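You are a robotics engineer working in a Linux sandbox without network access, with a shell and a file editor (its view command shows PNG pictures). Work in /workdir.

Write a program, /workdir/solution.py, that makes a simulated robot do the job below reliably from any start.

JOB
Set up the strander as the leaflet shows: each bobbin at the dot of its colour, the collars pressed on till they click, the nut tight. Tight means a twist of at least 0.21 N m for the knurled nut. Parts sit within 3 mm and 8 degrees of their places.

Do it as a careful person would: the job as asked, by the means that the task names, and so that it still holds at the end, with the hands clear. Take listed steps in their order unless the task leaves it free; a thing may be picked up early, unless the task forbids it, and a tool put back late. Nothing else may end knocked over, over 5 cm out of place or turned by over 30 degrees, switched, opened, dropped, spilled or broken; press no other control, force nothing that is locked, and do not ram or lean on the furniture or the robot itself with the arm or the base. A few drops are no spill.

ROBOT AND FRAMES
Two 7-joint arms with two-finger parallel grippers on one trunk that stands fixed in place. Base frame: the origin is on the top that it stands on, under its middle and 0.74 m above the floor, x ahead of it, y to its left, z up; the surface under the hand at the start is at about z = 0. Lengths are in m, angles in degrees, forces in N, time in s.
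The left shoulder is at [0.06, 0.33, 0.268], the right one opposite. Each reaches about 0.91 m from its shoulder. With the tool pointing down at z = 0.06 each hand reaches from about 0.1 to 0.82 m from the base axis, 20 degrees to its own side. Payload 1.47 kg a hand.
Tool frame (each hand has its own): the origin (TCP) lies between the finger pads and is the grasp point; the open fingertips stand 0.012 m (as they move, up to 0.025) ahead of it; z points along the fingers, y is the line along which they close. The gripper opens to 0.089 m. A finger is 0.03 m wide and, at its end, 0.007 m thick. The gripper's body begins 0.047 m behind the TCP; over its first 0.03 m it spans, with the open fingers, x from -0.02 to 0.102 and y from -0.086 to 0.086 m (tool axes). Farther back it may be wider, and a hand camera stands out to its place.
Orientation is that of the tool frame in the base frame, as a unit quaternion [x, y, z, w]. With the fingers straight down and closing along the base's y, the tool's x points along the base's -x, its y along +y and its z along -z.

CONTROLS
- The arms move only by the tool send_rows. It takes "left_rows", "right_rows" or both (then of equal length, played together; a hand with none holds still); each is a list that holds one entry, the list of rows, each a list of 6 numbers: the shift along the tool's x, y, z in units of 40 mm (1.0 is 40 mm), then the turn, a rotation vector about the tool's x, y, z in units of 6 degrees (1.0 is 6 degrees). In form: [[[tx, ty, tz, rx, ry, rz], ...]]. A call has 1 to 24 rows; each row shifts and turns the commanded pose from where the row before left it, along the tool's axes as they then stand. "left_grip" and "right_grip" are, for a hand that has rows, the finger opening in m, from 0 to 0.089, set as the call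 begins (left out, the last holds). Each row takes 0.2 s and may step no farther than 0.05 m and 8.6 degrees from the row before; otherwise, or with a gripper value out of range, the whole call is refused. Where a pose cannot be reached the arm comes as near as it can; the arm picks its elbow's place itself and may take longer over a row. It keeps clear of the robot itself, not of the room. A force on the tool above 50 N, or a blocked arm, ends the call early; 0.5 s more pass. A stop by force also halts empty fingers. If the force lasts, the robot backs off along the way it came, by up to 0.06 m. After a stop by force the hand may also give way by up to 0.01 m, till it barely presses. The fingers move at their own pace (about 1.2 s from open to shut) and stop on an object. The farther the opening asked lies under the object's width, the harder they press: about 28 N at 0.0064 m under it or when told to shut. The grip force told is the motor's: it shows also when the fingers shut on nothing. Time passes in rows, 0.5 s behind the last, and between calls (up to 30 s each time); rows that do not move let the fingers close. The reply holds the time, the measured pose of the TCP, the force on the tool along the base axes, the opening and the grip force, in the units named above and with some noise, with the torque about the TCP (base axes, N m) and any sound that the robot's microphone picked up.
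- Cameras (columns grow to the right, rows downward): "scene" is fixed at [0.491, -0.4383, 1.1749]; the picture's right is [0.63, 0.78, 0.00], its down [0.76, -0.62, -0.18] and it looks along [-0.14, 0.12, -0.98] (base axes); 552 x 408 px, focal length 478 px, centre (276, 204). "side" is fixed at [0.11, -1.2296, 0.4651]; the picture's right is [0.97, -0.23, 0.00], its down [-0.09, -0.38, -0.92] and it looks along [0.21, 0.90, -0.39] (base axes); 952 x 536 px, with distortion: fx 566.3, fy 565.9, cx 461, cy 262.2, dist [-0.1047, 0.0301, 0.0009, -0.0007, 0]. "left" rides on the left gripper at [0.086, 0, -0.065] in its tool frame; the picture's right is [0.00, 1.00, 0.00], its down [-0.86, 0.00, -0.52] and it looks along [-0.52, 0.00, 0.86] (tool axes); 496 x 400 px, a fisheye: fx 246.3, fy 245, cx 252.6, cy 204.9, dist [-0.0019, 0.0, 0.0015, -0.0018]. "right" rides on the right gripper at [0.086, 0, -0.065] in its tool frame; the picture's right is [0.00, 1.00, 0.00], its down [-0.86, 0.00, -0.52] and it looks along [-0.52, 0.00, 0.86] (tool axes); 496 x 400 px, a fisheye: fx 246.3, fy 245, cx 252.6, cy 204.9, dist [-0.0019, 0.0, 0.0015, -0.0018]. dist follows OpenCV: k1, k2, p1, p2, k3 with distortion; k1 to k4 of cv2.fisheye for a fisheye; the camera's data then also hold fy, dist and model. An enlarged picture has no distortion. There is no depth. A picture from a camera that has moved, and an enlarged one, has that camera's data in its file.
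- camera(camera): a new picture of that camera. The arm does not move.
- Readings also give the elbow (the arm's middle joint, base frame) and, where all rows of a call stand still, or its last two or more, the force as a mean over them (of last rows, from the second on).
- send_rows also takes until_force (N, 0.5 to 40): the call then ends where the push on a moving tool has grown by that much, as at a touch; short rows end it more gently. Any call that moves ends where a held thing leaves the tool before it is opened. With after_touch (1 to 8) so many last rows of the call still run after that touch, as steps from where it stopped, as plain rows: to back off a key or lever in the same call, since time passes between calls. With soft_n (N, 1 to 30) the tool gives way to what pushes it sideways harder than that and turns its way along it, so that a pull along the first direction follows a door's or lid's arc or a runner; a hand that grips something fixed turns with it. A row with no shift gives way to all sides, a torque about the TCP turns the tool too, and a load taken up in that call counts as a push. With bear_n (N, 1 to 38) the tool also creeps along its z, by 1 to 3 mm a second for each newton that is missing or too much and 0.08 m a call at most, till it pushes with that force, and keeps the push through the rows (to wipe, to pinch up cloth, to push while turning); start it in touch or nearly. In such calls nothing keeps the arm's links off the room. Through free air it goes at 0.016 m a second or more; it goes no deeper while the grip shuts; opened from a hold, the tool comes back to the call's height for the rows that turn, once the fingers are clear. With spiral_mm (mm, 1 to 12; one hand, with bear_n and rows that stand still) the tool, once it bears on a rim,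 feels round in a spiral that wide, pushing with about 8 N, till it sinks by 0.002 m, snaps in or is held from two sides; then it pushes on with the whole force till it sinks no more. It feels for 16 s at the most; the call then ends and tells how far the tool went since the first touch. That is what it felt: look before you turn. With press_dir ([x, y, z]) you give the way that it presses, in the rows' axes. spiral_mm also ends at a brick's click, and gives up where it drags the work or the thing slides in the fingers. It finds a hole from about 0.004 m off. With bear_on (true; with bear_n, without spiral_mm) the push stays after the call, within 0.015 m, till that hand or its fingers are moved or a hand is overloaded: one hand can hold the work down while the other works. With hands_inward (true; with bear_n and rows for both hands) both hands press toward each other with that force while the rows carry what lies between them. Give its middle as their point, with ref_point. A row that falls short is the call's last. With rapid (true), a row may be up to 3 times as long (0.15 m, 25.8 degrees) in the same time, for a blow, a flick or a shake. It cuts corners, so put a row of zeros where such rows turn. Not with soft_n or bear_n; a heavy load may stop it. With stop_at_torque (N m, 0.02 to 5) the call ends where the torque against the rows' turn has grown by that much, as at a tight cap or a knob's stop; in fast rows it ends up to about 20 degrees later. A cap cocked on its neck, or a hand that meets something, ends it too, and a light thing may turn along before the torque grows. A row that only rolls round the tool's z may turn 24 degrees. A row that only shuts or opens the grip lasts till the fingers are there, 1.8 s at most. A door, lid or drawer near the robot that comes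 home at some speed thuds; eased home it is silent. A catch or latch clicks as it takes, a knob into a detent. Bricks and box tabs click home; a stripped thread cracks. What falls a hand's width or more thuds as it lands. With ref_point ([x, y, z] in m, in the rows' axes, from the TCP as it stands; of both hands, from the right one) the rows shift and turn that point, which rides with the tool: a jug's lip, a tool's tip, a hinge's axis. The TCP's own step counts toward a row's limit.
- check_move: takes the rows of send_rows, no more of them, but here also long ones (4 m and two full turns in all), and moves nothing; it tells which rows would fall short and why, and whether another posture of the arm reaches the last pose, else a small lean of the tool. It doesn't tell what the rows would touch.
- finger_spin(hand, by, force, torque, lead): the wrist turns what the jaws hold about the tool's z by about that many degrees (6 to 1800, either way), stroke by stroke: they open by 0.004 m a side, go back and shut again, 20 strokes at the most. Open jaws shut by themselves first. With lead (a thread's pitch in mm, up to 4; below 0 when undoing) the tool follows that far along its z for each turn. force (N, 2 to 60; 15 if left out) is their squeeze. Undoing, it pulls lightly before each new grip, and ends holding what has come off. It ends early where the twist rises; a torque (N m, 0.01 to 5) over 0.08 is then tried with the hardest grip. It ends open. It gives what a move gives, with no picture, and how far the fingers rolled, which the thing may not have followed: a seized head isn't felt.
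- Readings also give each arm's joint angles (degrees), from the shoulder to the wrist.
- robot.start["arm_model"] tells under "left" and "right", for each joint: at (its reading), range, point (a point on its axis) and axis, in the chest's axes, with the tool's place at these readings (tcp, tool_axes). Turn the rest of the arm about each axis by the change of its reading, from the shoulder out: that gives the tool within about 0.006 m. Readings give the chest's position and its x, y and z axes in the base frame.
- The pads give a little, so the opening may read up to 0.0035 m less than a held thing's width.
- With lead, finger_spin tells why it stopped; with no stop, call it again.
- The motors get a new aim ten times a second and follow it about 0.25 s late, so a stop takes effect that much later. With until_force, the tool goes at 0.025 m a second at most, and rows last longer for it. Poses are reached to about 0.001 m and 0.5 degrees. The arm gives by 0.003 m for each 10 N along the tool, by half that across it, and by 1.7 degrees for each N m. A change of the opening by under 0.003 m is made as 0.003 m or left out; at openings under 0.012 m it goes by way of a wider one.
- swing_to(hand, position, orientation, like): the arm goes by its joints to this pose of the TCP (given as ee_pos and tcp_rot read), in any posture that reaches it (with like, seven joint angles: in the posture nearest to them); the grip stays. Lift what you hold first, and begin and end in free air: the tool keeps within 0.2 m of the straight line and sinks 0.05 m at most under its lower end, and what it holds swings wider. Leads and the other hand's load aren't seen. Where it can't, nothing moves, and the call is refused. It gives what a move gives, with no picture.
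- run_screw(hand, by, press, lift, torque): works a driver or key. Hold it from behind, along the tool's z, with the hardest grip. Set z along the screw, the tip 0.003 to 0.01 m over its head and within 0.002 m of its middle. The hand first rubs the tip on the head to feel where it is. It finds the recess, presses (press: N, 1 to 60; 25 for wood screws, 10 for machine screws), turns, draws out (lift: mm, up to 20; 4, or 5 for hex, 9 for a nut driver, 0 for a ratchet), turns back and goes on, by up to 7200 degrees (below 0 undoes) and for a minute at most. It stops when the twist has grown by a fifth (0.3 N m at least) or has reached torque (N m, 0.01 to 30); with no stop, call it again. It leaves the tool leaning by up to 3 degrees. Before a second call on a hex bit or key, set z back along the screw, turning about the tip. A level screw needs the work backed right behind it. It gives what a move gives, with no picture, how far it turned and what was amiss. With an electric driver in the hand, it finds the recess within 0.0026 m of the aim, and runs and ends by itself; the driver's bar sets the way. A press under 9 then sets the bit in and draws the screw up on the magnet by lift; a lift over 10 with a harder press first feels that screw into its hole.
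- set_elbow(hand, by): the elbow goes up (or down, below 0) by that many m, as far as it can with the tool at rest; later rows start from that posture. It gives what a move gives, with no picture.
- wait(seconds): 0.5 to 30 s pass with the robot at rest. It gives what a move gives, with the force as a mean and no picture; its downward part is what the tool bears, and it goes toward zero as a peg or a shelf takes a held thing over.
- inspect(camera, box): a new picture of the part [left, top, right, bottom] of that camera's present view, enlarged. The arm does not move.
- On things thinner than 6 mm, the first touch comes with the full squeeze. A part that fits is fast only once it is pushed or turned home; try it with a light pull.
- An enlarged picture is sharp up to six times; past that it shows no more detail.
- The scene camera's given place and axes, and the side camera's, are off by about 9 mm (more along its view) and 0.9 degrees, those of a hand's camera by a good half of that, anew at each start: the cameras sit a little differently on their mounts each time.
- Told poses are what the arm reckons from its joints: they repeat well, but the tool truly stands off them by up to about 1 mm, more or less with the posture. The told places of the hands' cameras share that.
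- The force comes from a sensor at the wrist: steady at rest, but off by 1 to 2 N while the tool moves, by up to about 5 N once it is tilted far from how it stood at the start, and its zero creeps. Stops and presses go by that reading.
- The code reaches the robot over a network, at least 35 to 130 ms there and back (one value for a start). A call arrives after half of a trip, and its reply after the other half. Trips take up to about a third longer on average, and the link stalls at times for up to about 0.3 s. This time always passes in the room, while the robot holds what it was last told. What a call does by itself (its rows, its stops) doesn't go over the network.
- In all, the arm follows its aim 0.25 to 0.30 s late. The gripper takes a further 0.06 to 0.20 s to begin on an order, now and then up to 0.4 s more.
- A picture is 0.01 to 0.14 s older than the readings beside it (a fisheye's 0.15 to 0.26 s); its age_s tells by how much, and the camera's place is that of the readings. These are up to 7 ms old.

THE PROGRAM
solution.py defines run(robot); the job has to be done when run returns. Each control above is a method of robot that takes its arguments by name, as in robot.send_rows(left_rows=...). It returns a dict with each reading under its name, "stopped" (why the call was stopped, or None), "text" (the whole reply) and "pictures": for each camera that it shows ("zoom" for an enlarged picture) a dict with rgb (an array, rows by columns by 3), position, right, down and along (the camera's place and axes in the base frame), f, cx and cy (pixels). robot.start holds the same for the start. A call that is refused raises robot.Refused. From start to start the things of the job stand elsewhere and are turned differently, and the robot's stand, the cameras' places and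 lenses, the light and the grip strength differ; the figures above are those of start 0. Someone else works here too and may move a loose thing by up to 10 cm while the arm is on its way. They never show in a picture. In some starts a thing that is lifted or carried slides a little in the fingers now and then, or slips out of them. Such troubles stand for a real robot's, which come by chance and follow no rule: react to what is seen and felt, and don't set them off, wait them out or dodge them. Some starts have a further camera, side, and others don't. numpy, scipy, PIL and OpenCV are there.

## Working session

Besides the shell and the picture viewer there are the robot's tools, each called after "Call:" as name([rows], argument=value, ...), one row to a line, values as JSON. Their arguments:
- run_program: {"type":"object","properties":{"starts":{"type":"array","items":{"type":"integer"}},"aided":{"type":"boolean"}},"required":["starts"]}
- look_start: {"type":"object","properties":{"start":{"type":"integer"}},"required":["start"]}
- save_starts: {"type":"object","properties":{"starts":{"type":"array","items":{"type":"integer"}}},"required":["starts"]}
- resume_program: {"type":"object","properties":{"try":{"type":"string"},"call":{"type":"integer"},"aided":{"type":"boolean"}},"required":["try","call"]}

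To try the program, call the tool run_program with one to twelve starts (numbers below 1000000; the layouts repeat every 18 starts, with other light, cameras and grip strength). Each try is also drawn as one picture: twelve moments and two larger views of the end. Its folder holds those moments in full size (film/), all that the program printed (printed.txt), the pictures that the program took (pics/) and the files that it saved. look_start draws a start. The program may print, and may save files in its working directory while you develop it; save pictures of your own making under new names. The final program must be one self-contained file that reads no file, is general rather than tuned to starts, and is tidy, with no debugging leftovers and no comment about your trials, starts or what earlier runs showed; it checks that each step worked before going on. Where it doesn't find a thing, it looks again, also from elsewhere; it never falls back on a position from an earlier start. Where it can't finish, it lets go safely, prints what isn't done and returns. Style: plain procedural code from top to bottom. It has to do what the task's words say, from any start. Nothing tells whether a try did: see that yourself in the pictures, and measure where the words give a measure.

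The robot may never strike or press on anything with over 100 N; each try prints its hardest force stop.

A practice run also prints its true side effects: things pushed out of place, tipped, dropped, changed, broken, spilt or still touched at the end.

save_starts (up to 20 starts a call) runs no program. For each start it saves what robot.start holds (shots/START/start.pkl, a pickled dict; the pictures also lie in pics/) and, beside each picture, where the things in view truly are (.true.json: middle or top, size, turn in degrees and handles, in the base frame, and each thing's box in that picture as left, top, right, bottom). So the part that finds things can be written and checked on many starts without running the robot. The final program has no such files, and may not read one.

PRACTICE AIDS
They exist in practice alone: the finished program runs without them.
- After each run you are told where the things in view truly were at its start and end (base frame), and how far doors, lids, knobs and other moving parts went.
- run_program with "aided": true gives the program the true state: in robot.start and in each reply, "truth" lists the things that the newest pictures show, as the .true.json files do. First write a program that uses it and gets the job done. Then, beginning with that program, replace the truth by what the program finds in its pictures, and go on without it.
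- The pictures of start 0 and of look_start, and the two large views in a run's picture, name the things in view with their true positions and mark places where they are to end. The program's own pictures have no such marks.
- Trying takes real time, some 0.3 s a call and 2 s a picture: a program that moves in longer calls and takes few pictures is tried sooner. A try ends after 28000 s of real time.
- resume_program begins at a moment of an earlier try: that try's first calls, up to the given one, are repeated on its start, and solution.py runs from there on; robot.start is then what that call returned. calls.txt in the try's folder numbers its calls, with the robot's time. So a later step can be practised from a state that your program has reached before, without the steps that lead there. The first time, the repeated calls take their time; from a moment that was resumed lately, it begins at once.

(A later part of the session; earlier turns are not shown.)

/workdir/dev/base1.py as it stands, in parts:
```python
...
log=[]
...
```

```bash
cd /workdir
mkdir -p src; cat > src/a_head.py <<'E'
"""Set up the strander: bobbins, collars, lay plate, knurled nut, die bridge, closing die.

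The hand cameras are calibrated on the strander's dots. Parts are found by colour and measured by
their outlines, on the bench, in the fingers and on their seats. Grasps and paths are chosen on a
height map of the bench.

Lengths are in m, angles in degrees. A stance is [x, y, z, heading, lean] of the tool: heading is
the bearing of its camera side, lean tips the fingers toward that side. A frame is (origin, axes).
"""
import itertools
from types import SimpleNamespace

import cv2
import numpy as np
from scipy.optimize import least_squares, linear_sum_assignment
from scipy.spatial.transform import Rotation

HANDS = ("left", "right")
UP = np.array([0.0, 0.0, 1.0])
STILL = [0.0] * 6

# The arms
UPPER_ARM, FOREARM, WRIST_OFFSET, TOOL_LENGTH = 0.2977, 0.351, 0.076, 0.247
SHORTEST_SPAN, LONGEST_SPAN, WIDEST_TWIST = 0.155, 0.643, 150
TRAVEL_Z = 0.36

# The strander and the leaflet
DISC_RADIUS, DISC_Z, DOT_RING, SPINDLE_RING, POST_OFFSET = 0.12, 0.038, 0.046, 0.0875, 0.138
BOARD_WIDTH, BOARD_RUN, BOARD_RISE, BOARD_FOOT = 0.42, 0.149, 0.26, 0.185
THREAD_PITCH_MM, THREAD_TRAVEL, NUT_TORQUE = 1.25, 0.0075, 0.32

# The parts. width: between the pads; tips: fingertips over the part's foot; entry and seat: the
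# foot's height where it meets the strander and where it rests; rims: (radius, height) of the
# circles seen from above; skirt: the same for the circle at the foot.
KINDS = {
    "bobbin": SimpleNamespace(radius=0.026, height=0.050, width=0.052, tips=0.018, entry=0.105, seat=0.040,
                              rims=[(0.0133, 0.05), (0.0233, 0.05)], skirt=(0.026, 0.0)),
    "collar": SimpleNamespace(radius=0.012, height=0.016, width=0.024, tips=0.004, entry=0.105, seat=0.091,
                              rims=[(0.0047, 0.016), (0.011, 0.016), (0.012, 0.015)], skirt=(0.012, 0.0)),
    "plate": SimpleNamespace(radius=0.046, height=0.018, width=0.029, tips=0.008, entry=0.163, seat=0.125,
                             rims=[(0.015, 0.018), (0.046, 0.005)], skirt=(0.046, 0.0)),
    "nut": SimpleNamespace(radius=0.014, height=0.021, width=0.028, tips=0.007, entry=0.163, seat=0.1505,
                           rims=[(0.0046, 0.021), (0.0131, 0.021), (0.014, 0.02)], skirt=(0.012, 0.0)),
    "bridge": SimpleNamespace(radius=0.021, height=0.015, width=0.024, tips=0.003, entry=0.207, seat=0.185,
                              rims=[(0.01235, 0.015)], skirt=(0.021, 0.0)),
    "die": SimpleNamespace(radius=0.012, height=0.021, width=0.024, tips=0.011, entry=0.200, seat=0.192,
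                           rims=[(0.0059, 0.0205), (0.0107, 0.021), (0.012, 0.0195)], skirt=(0.012, 0.0)),
}
BRIDGE_HALF_LENGTH, BRIDGE_GRIP_SHIFT, EYELET_RING = 0.15, 0.037, 0.036

# Colours in a picture that is balanced on the bench's wood
COLOURS = {
    "wood": (160, 120, 75), "black": (45, 43, 38), "grey": (145, 135, 118), "paper": (235, 215, 185),
    "base": (30, 95, 135), "collar": (214, 100, 42), "plate": (155, 32, 29), "nut": (145, 108, 44),
    "bridge": (222, 153, 36), "red": (187, 54, 51), "blue": (64, 87, 151), "yellow": (238, 181, 44),
    "green": (65, 138, 71), "brown": (120, 77, 56), "white": (244, 229, 200),
}
BOBBIN_COLOURS = ("red", "blue", "yellow", "green", "brown", "white")

job = SimpleNamespace()


class Setback(Exception):
    """A step did not work out."""


# ---------------------------------------------------------------- geometry

def wrap(angle, period=360):
    return (angle + period / 2) % period - period / 2


def bearing(vector):
    return np.degrees(np.arctan2(vector[..., 1], vector[..., 0]))


def level(angle):
    """Level unit vectors at these bearings."""
    angle = np.radians(angle)
    return np.stack([np.cos(angle), np.sin(angle), np.zeros_like(angle)], -1)


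def yawed(angle):
    """Upright axes whose x has this bearing."""
    x = level(angle)
    return np.stack([x, np.cross(UP, x), np.broadcast_to(UP, x.shape)], -1)


def tool_axes(heading, lean):
    ahead, lean = level(heading), np.radians(lean)[..., None]
    x = ahead * np.cos(lean) + UP * np.sin(lean)
    z = ahead * np.sin(lean) - UP * np.cos(lean)
    return np.stack([x, np.cross(z, x), z], -1)


def frame_of(stance):
    return stance[..., :3], tool_axes(stance[..., 3], stance[..., 4])


def stance_of(frame):
    position, axes = frame
    lean = np.degrees(np.arctan2(axes[2, 0], -axes[2, 2]))
    return np.r_[position, bearing(axes[:, 1]) + 90, lean]


def placed(points, frame):
    """Points given in a frame, or in each of many, in the base frame."""
    origin, axes = frame
    return origin[..., None, :] + points @ np.swapaxes(axes, -1, -2)


def length(vectors):
    return np.linalg.norm(vectors, axis=-1)


def apart(a, b):
    """Level distance."""
    return length(np.asarray(a)[..., :2] - np.asarray(b)[..., :2])


def grid(*ranges):
    return np.stack(np.meshgrid(*ranges, indexing="ij"), -1).reshape(-1, len(ranges)).astype(float)


E
cat > src/b_see.py <<'E'
# ---------------------------------------------------------------- pictures

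def as_view(camera, picture):
    """A picture with its colours balanced and its camera's place corrected."""
    u, _, vt = np.linalg.svd(np.column_stack([picture["right"], picture["down"], picture["along"]]))
    view = SimpleNamespace(
        camera=camera, told=(np.asarray(picture["position"], float), u @ vt),
        focal=np.array([picture["f"], picture.get("fy", picture["f"])]),
        centre=np.array([picture["cx"], picture["cy"]]),
        fisheye=picture["dist"] if picture.get("model") == "fisheye" else None,
        image=np.asarray(picture["rgb"], np.float32) * job.gain.get(camera, np.float32(1)))
    return mounted(view, job.mount.get(camera, np.zeros(6)))


def mounted(view, mount):
    position, axes = view.told
    view.position = position + axes @ mount[:3]
    view.axes = axes @ Rotation.from_rotvec(mount[3:]).as_matrix()
    return view


def project(view, points):
    rays = (points - view.position) @ view.axes
    if view.fisheye is None:
        scale = 1 / np.maximum(rays[..., 2], 1e-4)
    else:
        off_axis = np.hypot(rays[..., 0], rays[..., 1]) + 1e-9
        angle = np.arctan2(off_axis, rays[..., 2])
        bent = angle * np.polyval([*view.fisheye[::-1], 1], np.minimum(angle, 1.3) ** 2)
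        scale = bent / off_axis
    return view.centre + view.focal * rays[..., :2] * scale[..., None]


def sample(image, pixels):
    pixels = pixels.astype(np.float32)
    return cv2.remap(image, pixels[..., 0], pixels[..., 1], cv2.INTER_LINEAR, borderMode=cv2.BORDER_REPLICATE)


def in_sight(view, points, pixels):
    """Which points lie in the picture and, for a hand camera, clear of its fingers and rim."""
    rows, columns = view.image.shape[:2]
    inside = (pixels > 1).all(-1) & (pixels < (columns - 2, rows - 2)).all(-1)
    if view.camera in HANDS:
        rays = (points - view.position) @ view.axes
        inside &= (rays[..., 1] < 0.13 * rays[..., 2]) & (rays[..., 2] > 0.55 * length(rays))
    return inside


def flatten(view, centre, z, half, step):
    """The level plane at this height as the view shows it: image, points and what is in sight."""
    ticks = np.arange(-half, half + step / 2, step)
    points = np.stack(np.broadcast_arrays(centre[0] + ticks, centre[1] + ticks[:, None], z), -1)
    pixels = project(view, points)
    return sample(view.image, pixels), points, in_sight(view, points, pixels)


def tint(colours):
    colours = np.asarray(colours, np.float32) + 8
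    total = colours.sum(-1)
    return np.stack([colours[..., 0] / total, colours[..., 2] / total, np.log(total)], -1)


def likeness(tints, colour, hue_spread=0.035, light_spread=0.35):
    """From 0 to 1, how much each pixel looks like this colour."""
    miss = (tints - tint(COLOURS[colour])) / np.float32([hue_spread, hue_spread, light_spread])
    return np.exp(-0.5 * (miss ** 2).sum(-1))


def zone_mean(values, zone):
    return cv2.filter2D(values.astype(np.float32), -1, (zone / zone.sum()).astype(np.float32))


def ring(inner, outer, step):
    ticks = np.arange(-np.ceil(outer / step), np.ceil(outer / step) + 1) * step
    radius = np.hypot(ticks, ticks[:, None])
    return (radius >= inner) & (radius <= outer)


def balance(camera, picture):
    """The gain that gives the bench its usual colour in this camera."""
    image, _, seen = flatten(as_view(camera, picture), (0.3, picture["position"][1] / 2), 0.0, 0.4, 0.008)
    red, green, blue = np.moveaxis(image, -1, 0)
    wood = seen & (red > 1.15 * green) & (green > 1.22 * blue) & (red > 40)
    if wood.sum() < 50:
        raise Setback(f"the {camera} camera does not see the bench")
    return np.float32(COLOURS["wood"] / np.median(image[wood], 0))


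def best_guess(score, start, spread, rounds=14):
    """Maximise score(guesses, progress) by drawing guesses ever closer round the best ones."""
    random = np.random.default_rng(0)
    mean, shape = np.array(start, float), np.diag(np.square(spread))
    count = 60 * len(mean) + 60
    for progress in np.linspace(0, 1, rounds):
        guesses = random.multivariate_normal(mean, shape, count * (4 if progress == 0 else 1))
        guesses[0] = mean
        best = guesses[np.argsort(-score(guesses, progress))[:count // 10]]
        mean = best.mean(0)
        shape = 1.3 * np.cov(best.T) + 0.08 * shape
    return mean


def circle(radius, z, bearings, centre=0.0):
    """Points of a circle, each with its tangent."""
    return np.stack([centre + radius * level(bearings) + z * UP, level(bearings + 90)], 1)


def segment(start, end, count):
    points = np.linspace(start, end, count)
    return np.stack([points, np.broadcast_to((points[-1] - points[0]) / length(points[-1] - points[0]), points.shape)], 1)


def outline(kind, toward):
    """The edges of an upright part that a camera at this bearing in the part's frame sees."""
    shape, around = KINDS[kind], np.arange(0, 360, 7.5)
    edges = [circle(radius, z, around) for radius, z in shape.rims]
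    if kind == "bridge":
        flanks = np.r_[np.arange(45, 136, 7.5), np.arange(225, 316, 7.5)]
        edges.append(circle(shape.radius, shape.height, flanks))
        for end, side in itertools.product((-1, 1), (-0.012, 0.012)):
            edges.append(segment((0.022 * end, side, shape.height), (0.14 * end, side, shape.height), 24))
    else:
        edges.append(circle(*shape.skirt, toward + np.arange(-55, 56, 5)))
    if kind == "plate":
        edges += [circle(0.0043, 0.006, around[::4], EYELET_RING * level(angle)) for angle in range(0, 360, 60)]
    return np.concatenate(edges)


def fit_outline(view, edges, frames_for, start, spread, pull=0.0):
    """The parameters that lay these edges on the picture's, and the share of edges that was found.

    frames_for turns rows of parameters into frames; pull draws the parameters toward start.
    """
    points, tangents = edges[:, 0], edges[:, 1]
    first = frames_for(np.array([start], float))
    pixels = project(view, placed(points, first))[0]
    shown = (pixels > 3).all(-1) & (pixels < np.array(view.image.shape[1::-1]) - 4).all(-1)
    if shown.sum() < 12:
        return np.array(start, float), 0.0
    points, tangents = points[shown], tangents[shown]
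    per_metre = view.focal[0] / length(placed(points, first)[0].mean(0) - view.position)
    coarsest = max(1.0, 0.3 * spread[0] * per_metre)

    def contrast(guesses, blur):
        frames = frames_for(guesses)
        on_edge = project(view, placed(points, frames))
        along = project(view, placed(points + 1e-4 * tangents, frames)) - on_edge
        across = along[..., ::-1] * (1, -1) * (blur / length(along))[..., None]
        image = cv2.GaussianBlur(view.image, (0, 0), blur)
        return length(sample(image, on_edge + across) - sample(image, on_edge - across))

    def score(guesses, progress):
        blur = coarsest ** max(0.0, 1 - 1.4 * progress)
        drift = (((guesses - start) / spread) ** 2).sum(1)
        return np.log1p(contrast(guesses, blur) / 8).mean(1) - pull * drift

    best = best_guess(score, start, spread)
    return best, float((contrast(best[None], 1.0) > 7).mean())


def upright_frames(guesses):
    """Frames for rows of [x, y, z, yaw]."""
    return guesses[:, :3], yawed(guesses[:, 3])


E
cat > src/c_room.py <<'E'
# ---------------------------------------------------------------- what stands on the bench

def column(centre, radius, top):
    """An upright body, as its ground plan and its height."""
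    return centre[:2] + radius * level(np.arange(0, 360, 20))[:, :2], top


def block(centre, yaw, along, across, top):
    corners = np.array([[along[i], across[j], 0] for i, j in ((0, 0), (1, 0), (1, 1), (0, 1))])
    return centre[:2] + (corners @ yawed(yaw).T)[:, :2], top


def spindle(number):
    return job.strander.centre + SPINDLE_RING * level(job.strander.yaw + 30 + 60 * number)


def part_bodies(part):
    shape, z = KINDS[part.kind], part.foot[2]
    if part.kind == "plate":
        return [column(part.foot, shape.radius, z + 0.007), column(part.foot, 0.015, z + shape.height)]
    bodies = [column(part.foot, shape.radius, z + shape.height)]
    if part.kind == "bridge":
        ends = (-BRIDGE_HALF_LENGTH, BRIDGE_HALF_LENGTH)
        bodies.append(block(part.foot, part.yaw, ends, (-0.012, 0.012), z + shape.height))
    return bodies


def fixed_bodies():
    """The strander with what is on it, the leaflet, and the robot's feet."""
    centre, yaw = job.strander.centre, job.strander.yaw
    bodies = [block(centre, yaw, (-0.16, 0.16), (-0.07, 0.07), 0.02), column(centre, DISC_RADIUS, DISC_Z),
              column(centre, 0.012, 0.125), column(centre, 0.008, 0.163)]
    bodies += [column(spindle(number), 0.006, 0.105) for number in range(6)]
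    bodies += [column(centre + side * POST_OFFSET * level(yaw), 0.008, 0.207) for side in (-1, 1)]
    for part in job.seated:
        bodies += part_bodies(part)
    foot, facing, sides = job.leaflet.foot, job.leaflet.yaw, (-BOARD_WIDTH / 2, BOARD_WIDTH / 2)
    for share in np.arange(0, 1, 1 / 16):
        bodies.append(block(foot, facing, (share * BOARD_RUN - 0.003, BOARD_FOOT), sides, (share + 1 / 16) * BOARD_RISE))
    for shoulder in job.shoulder.values():
        bodies += [column(shoulder, 0.066, 0.015), column(shoulder, 0.052, 0.33)]
    return bodies + [column(np.zeros(3), 0.052, 0.06), block(np.zeros(3), 0, (-0.12, 0.05), (-0.03, 0.03), 0.12),
                     column(np.array([-0.04, 0]), 0.03, 2.0)]


def hide(seen, view, points, bodies, margin=0.004):
    """Clear in the mask of a flattened view what these bodies cover."""
    corner, step, z = points[0, 0, :2], points[0, 1, 0] - points[0, 0, 0], points[0, 0, 2]
    covered = np.zeros(seen.shape, np.uint8)
    for plan, top in bodies:
        if top > z:
            stretch = (view.position[2] - z) / max(view.position[2] - top, 0.02)
            plan = np.r_[plan, view.position[:2] + (plan - view.position[:2]) * stretch]
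        elif top < z - 0.012:
            continue
        cv2.fillConvexPoly(covered, cv2.convexHull(np.int32((plan - corner) / step + 0.5)), 1)
    seen &= cv2.dilate(covered, np.uint8(ring(0, margin, step))) == 0


# ---------------------------------------------------------------- finding things

def strander_in(view):
    """(score, centre, yaw) of the best match for a grey disc between two blue wings."""
    step = 0.004
    image, points, seen = flatten(view, (0.4, 0.0), 0.03, 0.6, step)
    tints = tint(image)
    grey = zone_mean(likeness(tints, "grey") * seen, ring(0, 0.115, step))
    blue = likeness(tints, "base", 0.07, 0.6) * seen
    beyond = ring(0.125, 0.18, step)
    offsets = grid(*[(np.arange(len(beyond)) - len(beyond) // 2) * step] * 2)[:, ::-1]
    best = (0.0, None, None)
    for yaw in range(0, 180, 4):
        wings = (np.abs(offsets @ yawed(yaw)[:2, :2]) < (0.16, 0.07)).all(1).reshape(beyond.shape) & beyond
        score = grey * zone_mean(blue, wings)
        if score.max() > best[0]:
            best = (float(score.max()), points.reshape(-1, 3)[score.argmax()] * (1, 1, 0), yaw)
    return best


def dot_places(centre, yaw):
    return centre + DOT_RING * level(yaw + 30 + 60 * np.arange(6)) + DISC_Z * UP


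def dots_in(view):
    """The dots that this view shows, as (number, pixel, colour)."""
    around = np.arange(0, 360, 10)
    one_dot = np.concatenate([circle(radius, 0, around) for radius in (0.0102, 0.0114)])
    disc = np.concatenate([circle(0.0105, DISC_Z, around[::2], place * (1, 1, 0)) for place in dot_places(0, 0)]
                          + [circle(DISC_RADIUS, DISC_Z, around)])
    start = np.r_[job.strander.centre, job.strander.yaw]
    rough, _ = fit_outline(view, disc, upright_frames, start, (0.008, 0.008, 0.004, 2))
    dots = []
    for number, place in enumerate(dot_places(rough[:3], rough[3])):
        fine, share = fit_outline(view, one_dot, upright_frames, np.r_[place, 0], (0.001, 0.001, 0.0005, 0.01))
        image, _, seen = flatten(view, fine, fine[2], 0.005, 0.001)
        if share > 0.9 and seen.all():
            dots.append((number, project(view, fine[:3]), np.median(image.reshape(-1, 3), 0)))
    return dots


def find_leaflet(views):
    """Fit the leaning board, which stands along one side of the strander, to the paper in these views."""
    def on_board(sideways, upward):
        return np.array([(share * BOARD_RUN, y, share * BOARD_RISE + 0.003) for y, share in grid(sideways, upward)])

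    edge = BOARD_WIDTH / 2
    across, rising = np.linspace(-edge + 0.01, edge - 0.01, 14), np.linspace(0.03, 0.9, 7)
    inside = np.r_[on_board(across, [0.02, 0.06]), on_board([-edge + 0.005, edge - 0.005], rising),
                   on_board(across[1::3], rising[1:])]
    outside = np.r_[on_board([-edge - 0.008, edge + 0.008], rising), grid([-0.008, -0.02], across, [0])]
    points = np.r_[inside, outside]
    weights = np.r_[np.ones(len(inside)), np.full(len(outside), -1.5)]
    papers = [likeness(tint(view.image), "paper", 0.025, 0.3) for view in views]

    def score(guesses, progress):
        places = placed(points, (guesses * (1, 1, 0), yawed(guesses[:, 2])))
        total = 0.0
        for view, paper in zip(views, papers):
            pixels = project(view, places)
            found = sample(cv2.GaussianBlur(paper, (0, 0), 4 - 3 * progress), pixels)
            total = total + ((found - 0.25) * in_sight(view, places, pixels)) @ weights
        return total

    sides = job.strander.yaw + np.array([90, -90])
    guesses = [best_guess(score, np.r_[(job.strander.centre + 0.2 * level(side))[:2], side], (0.04, 0.04, 8))
               for side in sides]
    scores = score(np.array(guesses), 1.0)
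    if scores.max() < 8:
        raise Setback("the leaflet is not in sight")
    x, y, yaw = guesses[scores.argmax()]
    job.leaflet = SimpleNamespace(foot=np.array([x, y, 0.0]), yaw=yaw)
    job.wall_yaw = sides[scores.argmax()]


def note_bench(view):
    """Add the bare wood in this view to the map of the bench."""
    image, points, seen = flatten(view, (0.4, 0.0), 0.0, 1.0, 0.01)
    wood = np.uint8(seen & (likeness(tint(image), "wood", 0.03, 0.5) > 0.4))
    job.bench_points = points
    job.bench = job.bench | cv2.morphologyEx(wood, cv2.MORPH_OPEN, np.ones((3, 3), np.uint8))


def wall_body():
    """The wall stands behind the leaflet, where the bench ends."""
    centre, backward = job.strander.centre, level(job.wall_yaw)
    plan, _ = block(job.leaflet.foot, job.leaflet.yaw, (0, BOARD_FOOT), (-BOARD_WIDTH / 2, BOARD_WIDTH / 2), 0)
    behind = ((plan - centre[:2]) @ backward[:2]).max()
    bench = np.sort((job.bench_points[job.bench > 0] - centre) @ backward)
    if len(bench) > 100:
        behind = max(behind, bench[-30])
    return block(centre, job.wall_yaw, (behind, 2.0), (-2.0, 2.0), 2.0)


def new_part(kind, foot, yaw=0.0, colour=None):
    return SimpleNamespace(kind=kind, colour=colour, foot=np.array(foot, float), yaw=float(yaw))


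def name_of(part):
    return f"{part.colour} {part.kind}" if part.colour else part.kind


def peaks(score, points, least, spacing):
    """The points where the score is highest in its surroundings, the best first."""
    score = score.copy()
    while score.max() > least:
        point = points.reshape(-1, 3)[score.argmax()]
        score[apart(points, point) < spacing] = 0
        yield point


def parts_in(view, centre, half):
    """The upright loose parts in a square of the bench, and a test for whether a part would show."""
    step, bodies, found = 0.0015, fixed_bodies(), []
    layers = {}
    for z in (0.05, 0.018):
        image, points, seen = flatten(view, centre, z, half, step)
        hide(seen, view, points, bodies)
        seen &= apart(points, view.position) < 1.25 * (view.position[2] - z)
        layers[z] = (tint(image), points, seen)

    tints, points, seen = layers[0.05]
    core = zone_mean(np.clip(5.7 - tints[..., 2], 0, 0.4) / 0.4 * seen, ring(0, 0.011, step))
    for colour in BOBBIN_COLOURS:
        face = zone_mean(likeness(tints, colour) * seen, ring(0.015, 0.022, step))
        found += [new_part("bobbin", point * (1, 1, 0), colour=colour)
                  for point in itertools.islice(peaks(face * core, points, 0.35, 0.05), 1)]

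    tints, points, seen = layers[0.018]
    free = seen.copy()
    hide(free, view, points, [body for part in found for body in part_bodies(part)], 0.002)
    _, labels, stats, _ = cv2.connectedComponentsWithStats(np.uint8(free & (likeness(tints, "bridge", 0.04) > 0.3)))
    for label in 1 + np.flatnonzero(stats[1:, cv2.CC_STAT_AREA] > 0.005 / step ** 2):
        (x, y), sizes, angle = cv2.minAreaRect(np.float32(points[labels == label][:, :2]))
        if abs(max(sizes) - 2 * BRIDGE_HALF_LENGTH) < 0.02 and min(sizes) < 0.07:
            found.append(new_part("bridge", (x, y, 0), angle + (90 if sizes[0] < sizes[1] else 0)))
    for point in itertools.islice(peaks(zone_mean(likeness(tints, "plate", 0.05) * free, ring(0.017, 0.042, step)),
                                        points, 0.45, 0.09), 1):
        found.append(new_part("plate", (point + (point - view.position) * 0.013 / view.position[2]) * (1, 1, 0)))
    hide(free, view, points, [body for part in found for body in part_bodies(part)], 0.002)
    wood = zone_mean(likeness(tints, "wood", 0.04, 0.6), ring(0.018, 0.026, step))
    for kind, colour, hue_spread in (("collar", "collar", 0.035), ("nut", "nut", 0.025), ("die", "grey", 0.03)):
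        face = ring(0.0065, KINDS[kind].radius - 0.0015, step)
        hole = zone_mean(tints[..., 2], face) - zone_mean(tints[..., 2], ring(0, 0.003, step))
        score = zone_mean(likeness(tints, colour, hue_spread, 0.45) * free, face)
        score *= np.clip(hole / 0.35, 0, 1) * np.clip(wood / 0.3, 0, 1)
        found += [new_part(kind, point * (1, 1, 0)) for point in peaks(score, points, 0.45, 0.02)]

    def would_show(part):
        _, points, seen = layers[0.05 if part.kind == "bobbin" else 0.018]
        plan = np.concatenate([plan for plan, _ in part_bodies(part)])
        cells = np.int32((plan - points[0, 0, :2]) / step + 0.5)
        shown = seen if part.kind == "bobbin" else free
        return (cells >= 0).all() and (cells < len(seen)).all() and shown[cells[:, 1], cells[:, 0]].all()

    return found, would_show


E
cat > dev/t1.py <<'E'
import pickle,json,glob,time,sys
exec(''.join(open(f'src/{n}.py').read() for n in ('a_head','b_see','c_room')))
ref=pickle.load(open('dev/str.pkl','rb'))
def truth(d):
    T={}
    for c in ('scene','left','right','side'):
        for t in json.load(open(f'{d}/pics/000_{c}.true.json'))['things']: T[(t['name'],tuple(t['centre']))]=t
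    return list(T.values())
for n in sorted(int(d[6:]) for d in glob.glob('shots/*')):
    d=f'shots/{n}';s=pickle.load(open(d+'/start.pkl','rb'));t0=time.time()
    job.gain={};job.mount={};job.seated=[];job.bench=0;job.shoulder={'left':np.array([.06,.33,.268]),'right':np.array([.06,-.33,.268])}
    cams=('scene',)+HANDS
    job.gain={c:balance(c,s['pictures'][c]) for c in cams}
    V=[as_view(c,s['pictures'][c]) for c in cams]
    F=[strander_in(v) for v in V];sc,c,yaw=max(F,key=lambda f:f[0]);job.strander=SimpleNamespace(centre=c,yaw=yaw)
    try: find_leaflet(V)
    except Setback as e: print(n,e);continue
    for v in V: note_bench(v)
    w=(wall_body()[0][0]-c[:2])@level(job.wall_yaw)[:2]
    T=truth(d);msg=''
    for v in V[1:]:
        found,ws=parts_in(v,v.position,0.45)
        for p in found:
            m=[apart(t['centre'],p.foot) for t in T if t['name'].split()[-1]==p.kind and (not p.colour or t['name'].startswith(p.colour))]
            if min(m)>0.015: msg+=f' FALSE {name_of(p)}{p.foot[:2].round(2)}'
        for t in T:
            p=new_part(t['name'].split()[-1],np.array(t['centre'])*(1,1,0),t['yaw'])
            if ws(p) and not any(f.kind==p.kind and apart(f.foot,p.foot)<0.015 for f in found): msg+=f" MISS {t['name']} {apart(p.foot,v.position):.2f}"
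        msg+=f' [{len(found)}]'
    print(n,n%18,[round(f[0],2) for f in F],c[:2].round(3),yaw,'leaf',job.leaflet.foot[:2].round(3),round(job.leaflet.yaw%360),'wall %.2f'%w,msg,'%.1fs'%(time.time()-t0))
E
python3 dev/t1.py
```

```text
0 0 [0.26, 0.21, 0.24] [ 0.296 -0.256] 92 leaf [ 0.495 -0.274] 2 wall 0.45  FALSE green bobbin[0.53 0.01] FALSE collar[ 0.41 -0.39] FALSE collar[ 0.34 -0.44] FALSE die[ 0.44 -0.45] FALSE die[0.3  0.37] FALSE die[0.33 0.37] FALSE die[ 0.43 -0.29] MISS green core bobbin 0.24 MISS locking collar 0.42 [11] FALSE yellow bobbin[ 0.15 -0.57] FALSE brown bobbin[ 0.42 -0.16] FALSE die[ 0.39 -0.36] [14] 4.3s
1 1 [0.34, 0.24, 0.07] [ 0.324 -0.216] 88 leaf [ 0.545 -0.198] 359 wall 0.44  FALSE collar[ 0.38 -0.47] FALSE collar[ 0.28 -0.41] FALSE collar[ 0.22 -0.47] FALSE die[ 0.45 -0.29] MISS locking collar 0.38 [11] [5] 3.7s
2 2 [0.27, 0.22, 0.25] [ 0.308 -0.04 ] 92 leaf [ 0.533 -0.077] 3 wall 0.44  MISS locking collar 0.40 [12] FALSE yellow bobbin[ 0.31 -0.54] FALSE brown bobbin[0.22 0.2 ] [13] 4.2s
3 3 [0.28, 0.25, 0.22] [0.324 0.256] 92 leaf [0.552 0.316] 360 wall 0.44  FALSE brown bobbin[0.21 0.57] MISS brown core bobbin 0.19 [8] FALSE brown bobbin[0.44 0.39] FALSE die[0.35 0.5 ] [10] 3.5s
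4 4 [0.29, 0.26, 0.26] [0.324 0.064] 88 leaf [0.537 0.059] 4 wall 0.43  MISS locking collar 0.27 [8] FALSE brown bobbin[0.45 0.28] [14] 3.4s
5 5 [0.31, 0.24, 0.23] [0.332 0.044] 92 leaf [0.535 0.112] 359 wall 0.47  [13] [11] 3.6s
6 6 [0.14, 0.19, 0.21] [0.328 0.248] 88 leaf [0.561 0.333] 0 wall 0.45  FALSE brown bobbin[0.19 0.5 ] MISS brown core bobbin 0.15 [10] FALSE brown bobbin[0.18 0.47] [13] 3.9s
7 7 [0.28, 0.26, 0.24] [0.312 0.044] 92 leaf [0.472 0.076] 358 wall 0.37  [11] FALSE brown bobbin[0.14 0.11] [13] 4.2s
8 8 [0.29, 0.23, 0.24] [0.336 0.092] 88 leaf [0.533 0.188] 354 wall 0.44  FALSE brown bobbin[0.16 0.25] [13] FALSE brown bobbin[0.45 0.16] [12] 4.1s
9 9 [0.3, 0.19, 0.23] [0.308 0.268] 88 leaf [0.517 0.248] 357 wall 0.44  [4] FALSE brown bobbin[0.44 0.36] [11] 3.6s
10 10 [0.2, 0.21, 0.23] [ 0.316 -0.004] 92 leaf [0.528 0.063] 2 wall 0.40  [10] FALSE yellow bobbin[ 0.17 -0.11] FALSE brown bobbin[0.45 0.25] FALSE die[ 0.21 -0.65] [14] 3.4s
11 11 [0.32, 0.19, 0.05] [ 0.328 -0.24 ] 92 leaf [ 0.481 -0.183] 2 wall 0.45  FALSE collar[ 0.3  -0.45] [10] [3] 3.4s
12 12 [0.29, 0.24, 0.24] [ 0.316 -0.236] 92 leaf [ 0.505 -0.28 ] 2 wall 0.44  FALSE brown bobbin[ 0.42 -0.44] FALSE collar[ 0.37 -0.47] FALSE collar[ 0.23 -0.39] FALSE die[ 0.44 -0.32] MISS locking collar 0.39 [10] FALSE yellow bobbin[ 0.21 -0.74] [11] 3.4s
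13 13 [0.31, 0.23, 0.06] [ 0.332 -0.244] 88 leaf [ 0.55  -0.188] 356 wall 0.45  FALSE die[ 0.2 -0.3] MISS locking collar 0.28 [7] FALSE brown bobbin[ 0.18 -0.33] FALSE collar[ 0.21 -0.61] FALSE collar[ 0.2  -0.51] FALSE die[-0.02 -0.34] MISS locking collar 0.32 MISS locking collar 0.27 [5] 4.0s
14 14 [0.11, 0.28, 0.23] [0.324 0.104] 88 leaf [0.489 0.089] 347 wall 0.47  [13] FALSE blue bobbin[0.26 0.27] FALSE yellow bobbin[0.14 0.08] FALSE brown bobbin[0.4  0.28] [11] 3.8s
15 15 [0.23, 0.21, 0.05] [ 0.536 -0.032] 0 leaf [ 0.479 -0.253] 267 wall 0.44  FALSE yellow bobbin[0.42 0.17] FALSE brown bobbin[ 0.44 -0.12] [10] FALSE brown bobbin[ 0.53 -0.18] FALSE collar[ 0.26 -0.17] MISS lay plate 0.18 MISS locking collar 0.33 MISS locking collar 0.20 [2] 3.5s
16 16 [0.14, 0.25, 0.24] [0.316 0.248] 88 leaf [0.481 0.29 ] 4 wall 0.44  FALSE brown bobbin[0.37 0.45] [9] FALSE brown bobbin[0.37 0.4 ] [10] 3.6s
17 17 [0.29, 0.23, 0.21] [ 0.304 -0.028] 92 leaf [ 0.553 -0.005] 355 wall 0.46  FALSE collar[ 0.35 -0.39] [12] FALSE brown bobbin[0.41 0.08] [13] 3.7s
18 0 [0.2, 0.23, 0.23] [ 0.324 -0.248] 88 leaf [ 0.519 -0.297] 3 wall 0.46  [10] FALSE green bobbin[ 0.53 -0.  ] FALSE brown bobbin[ 0.43 -0.16] [13] 3.5s
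19 1 [0.31, 0.23, 0.11] [ 0.32  -0.236] 88 leaf [ 0.54  -0.224] 359 wall 0.45  FALSE brown bobbin[ 0.41 -0.09] [8] FALSE brown bobbin[ 0.19 -0.33] [6] 3.2s
20 2 [0.26, 0.23, 0.21] [ 0.32  -0.068] 88 leaf [ 0.539 -0.098] 3 wall 0.46  FALSE green bobbin[0.55 0.26] FALSE plate[ 0.44 -0.22] FALSE collar[ 0.29 -0.35] FALSE collar[ 0.29 -0.28] FALSE collar[ 0.18 -0.25] FALSE nut[ 0.48 -0.33] FALSE die[ 0.36 -0.41] MISS locking collar 0.32 MISS locking collar 0.42 MISS locking collar 0.34 MISS knurled nut 0.47 [13] FALSE brown bobbin[0.39 0.11] [14] 4.1s
21 3 [0.33, 0.2, 0.25] [0.332 0.236] 88 leaf [0.564 0.307] 0 wall 0.45  FALSE brown bobbin[0.37 0.55] FALSE plate[0.47 0.04] [6] FALSE brown bobbin[0.45 0.39] [11] 4.2s
22 4 [0.32, 0.26, 0.23] [0.304 0.056] 88 leaf [0.536 0.048] 5 wall 0.44  FALSE plate[ 0.43 -0.23] FALSE die[0.44 0.02] MISS locking collar 0.29 [11] FALSE brown bobbin[0.46 0.26] FALSE die[0.44 0.08] [15] 3.9s
23 5 [0.28, 0.26, 0.22] [0.324 0.04 ] 92 leaf [0.545 0.105] 360 wall 0.45  MISS locking collar 0.31 [10] FALSE yellow bobbin[0.17 0.04] [11] 3.9s
24 6 [0.3, 0.25, 0.22] [0.296 0.236] 88 leaf [0.558 0.315] 1 wall 0.45  FALSE brown bobbin[0.19 0.51] MISS brown core bobbin 0.14 [9] FALSE brown bobbin[0.48 0.45] FALSE die[0.44 0.3 ] [11] 3.7s
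25 7 [0.24, 0.25, 0.22] [0.328 0.044] 92 leaf [0.475 0.083] 357 wall 0.46  [11] FALSE die[0.39 0.26] [10] 3.4s
26 8 [0.28, 0.22, 0.25] [0.304 0.104] 88 leaf [0.524 0.197] 354 wall 0.43  FALSE brown bobbin[0.42 0.21] [8] FALSE brown bobbin[0.45 0.16] [12] 3.8s
27 9 [0.16, 0.25, 0.19] [0.328 0.248] 88 leaf [0.531 0.228] 358 wall 0.43  FALSE brown bobbin[0.15 0.62] [9] FALSE brown bobbin[0.45 0.35] [10] 3.6s
28 10 [0.18, 0.21, 0.23] [ 0.32  -0.004] 92 leaf [0.547 0.085] 3 wall 0.45  FALSE brown bobbin[0.23 0.38] MISS locking collar 0.41 [10] FALSE brown bobbin[0.45 0.23] [13] 3.5s
29 11 [0.23, 0.24, 0.05] [ 0.316 -0.252] 88 leaf [ 0.483 -0.194] 1 wall 0.49  [11] FALSE brown bobbin[ 0.18 -0.35] FALSE collar[ 0.2  -0.48] FALSE collar[ 0.19 -0.39] FALSE collar[ 0.29 -0.48] MISS locking collar 0.35 [5] 3.5s
30 12 [0.27, 0.24, 0.14] [ 0.324 -0.268] 92 leaf [ 0.509 -0.283] 1 wall 0.45  [10] [5] 3.3s
31 13 [0.25, 0.26, 0.12] [ 0.316 -0.244] 92 leaf [ 0.55  -0.176] 355 wall 0.48  [8] MISS locking collar 0.46 MISS locking collar 0.40 [3] 3.7s
32 14 [0.28, 0.22, 0.26] [0.308 0.1  ] 92 leaf [0.481 0.072] 347 wall 0.43  FALSE brown bobbin[0.24 0.37] FALSE collar[ 0.25 -0.09] FALSE collar[ 0.22 -0.15] FALSE collar[ 0.32 -0.22] MISS brown core bobbin 0.22 MISS locking collar 0.33 [10] FALSE brown bobbin[0.41 0.3 ] FALSE die[0.39 0.23] [10] 3.6s
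33 15 [0.36, 0.23, 0.06] [ 0.564 -0.02 ] 0 leaf [ 0.492 -0.238] 268 wall 0.44  FALSE yellow bobbin[0.41 0.18] FALSE brown bobbin[ 0.66 -0.12] [7] FALSE brown bobbin[ 0.16 -0.42] FALSE nut[0.29 0.2 ] MISS locking collar 0.28 MISS locking collar 0.32 MISS locking collar 0.22 MISS locking collar 0.22 [7] 3.5s
34 16 [0.12, 0.21, 0.18] [0.328 0.252] 88 leaf [0.491 0.294] 4 wall 0.44  FALSE brown bobbin[0.38 0.45] [10] FALSE brown bobbin[0.44 0.38] [9] 3.5s
35 17 [0.26, 0.23, 0.22] [ 0.336 -0.06 ] 92 leaf [ 0.561 -0.034] 358 wall 0.44  FALSE brown bobbin[0.17 0.22] MISS locking collar 0.37 [11] [11] 3.8s
36 0 [0.26, 0.21, 0.2] [ 0.32  -0.252] 88 leaf [ 0.513 -0.275] 3 wall 0.44  [8] [6] 3.2s
37 1 [0.32, 0.22, 0.11] [ 0.34  -0.236] 88 leaf [ 0.54  -0.236] 360 wall 0.43  FALSE brown bobbin[ 0.41 -0.09] FALSE die[ 0.21 -0.3 ] MISS locking collar 0.36 [9] FALSE bridge[ 0.08 -0.64] FALSE collar[ 0.27 -0.57] FALSE collar[ 0.2 -0.5] MISS locking collar 0.43 MISS locking collar 0.33 MISS locking collar 0.35 [4] 3.5s
38 2 [0.16, 0.22, 0.18] [ 0.324 -0.056] 92 leaf [ 0.544 -0.078] 3 wall 0.45  [13] FALSE red bobbin[0.42 0.13] FALSE blue bobbin[0.24 0.1 ] FALSE brown bobbin[0.24 0.18] FALSE collar[ 0.2  -0.27] FALSE collar[ 0.2  -0.11] FALSE die[ 0.13 -0.33] FALSE die[0.33 0.2 ] MISS red core bobbin 0.39 MISS blue core bobbin 0.33 MISS locking collar 0.13 MISS locking collar 0.10 [15] 3.9s
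39 3 [0.32, 0.2, 0.21] [0.336 0.232] 88 leaf [0.556 0.291] 1 wall 0.43  FALSE brown bobbin[0.23 0.58] [6] FALSE brown bobbin[0.43 0.39] MISS blue core bobbin 0.43 [11] 4.1s
51 15 [0.32, 0.24, 0.07] [ 0.548 -0.012] 0 leaf [ 0.486 -0.239] 268 wall 0.44  FALSE yellow bobbin[0.42 0.17] FALSE brown bobbin[ 0.68 -0.12] [10] FALSE brown bobbin[ 0.48 -0.16] MISS lay plate 0.15 MISS locking collar 0.25 MISS locking collar 0.38 MISS locking collar 0.29 MISS locking collar 0.32 [3] 3.5s
1000 10 [0.13, 0.12, 0.23] [ 0.32  -0.004] 88 leaf [0.548 0.067] 3 wall 0.46  [12] FALSE yellow bobbin[ 0.18 -0.12] FALSE brown bobbin[0.47 0.25] [14] 3.4s
```

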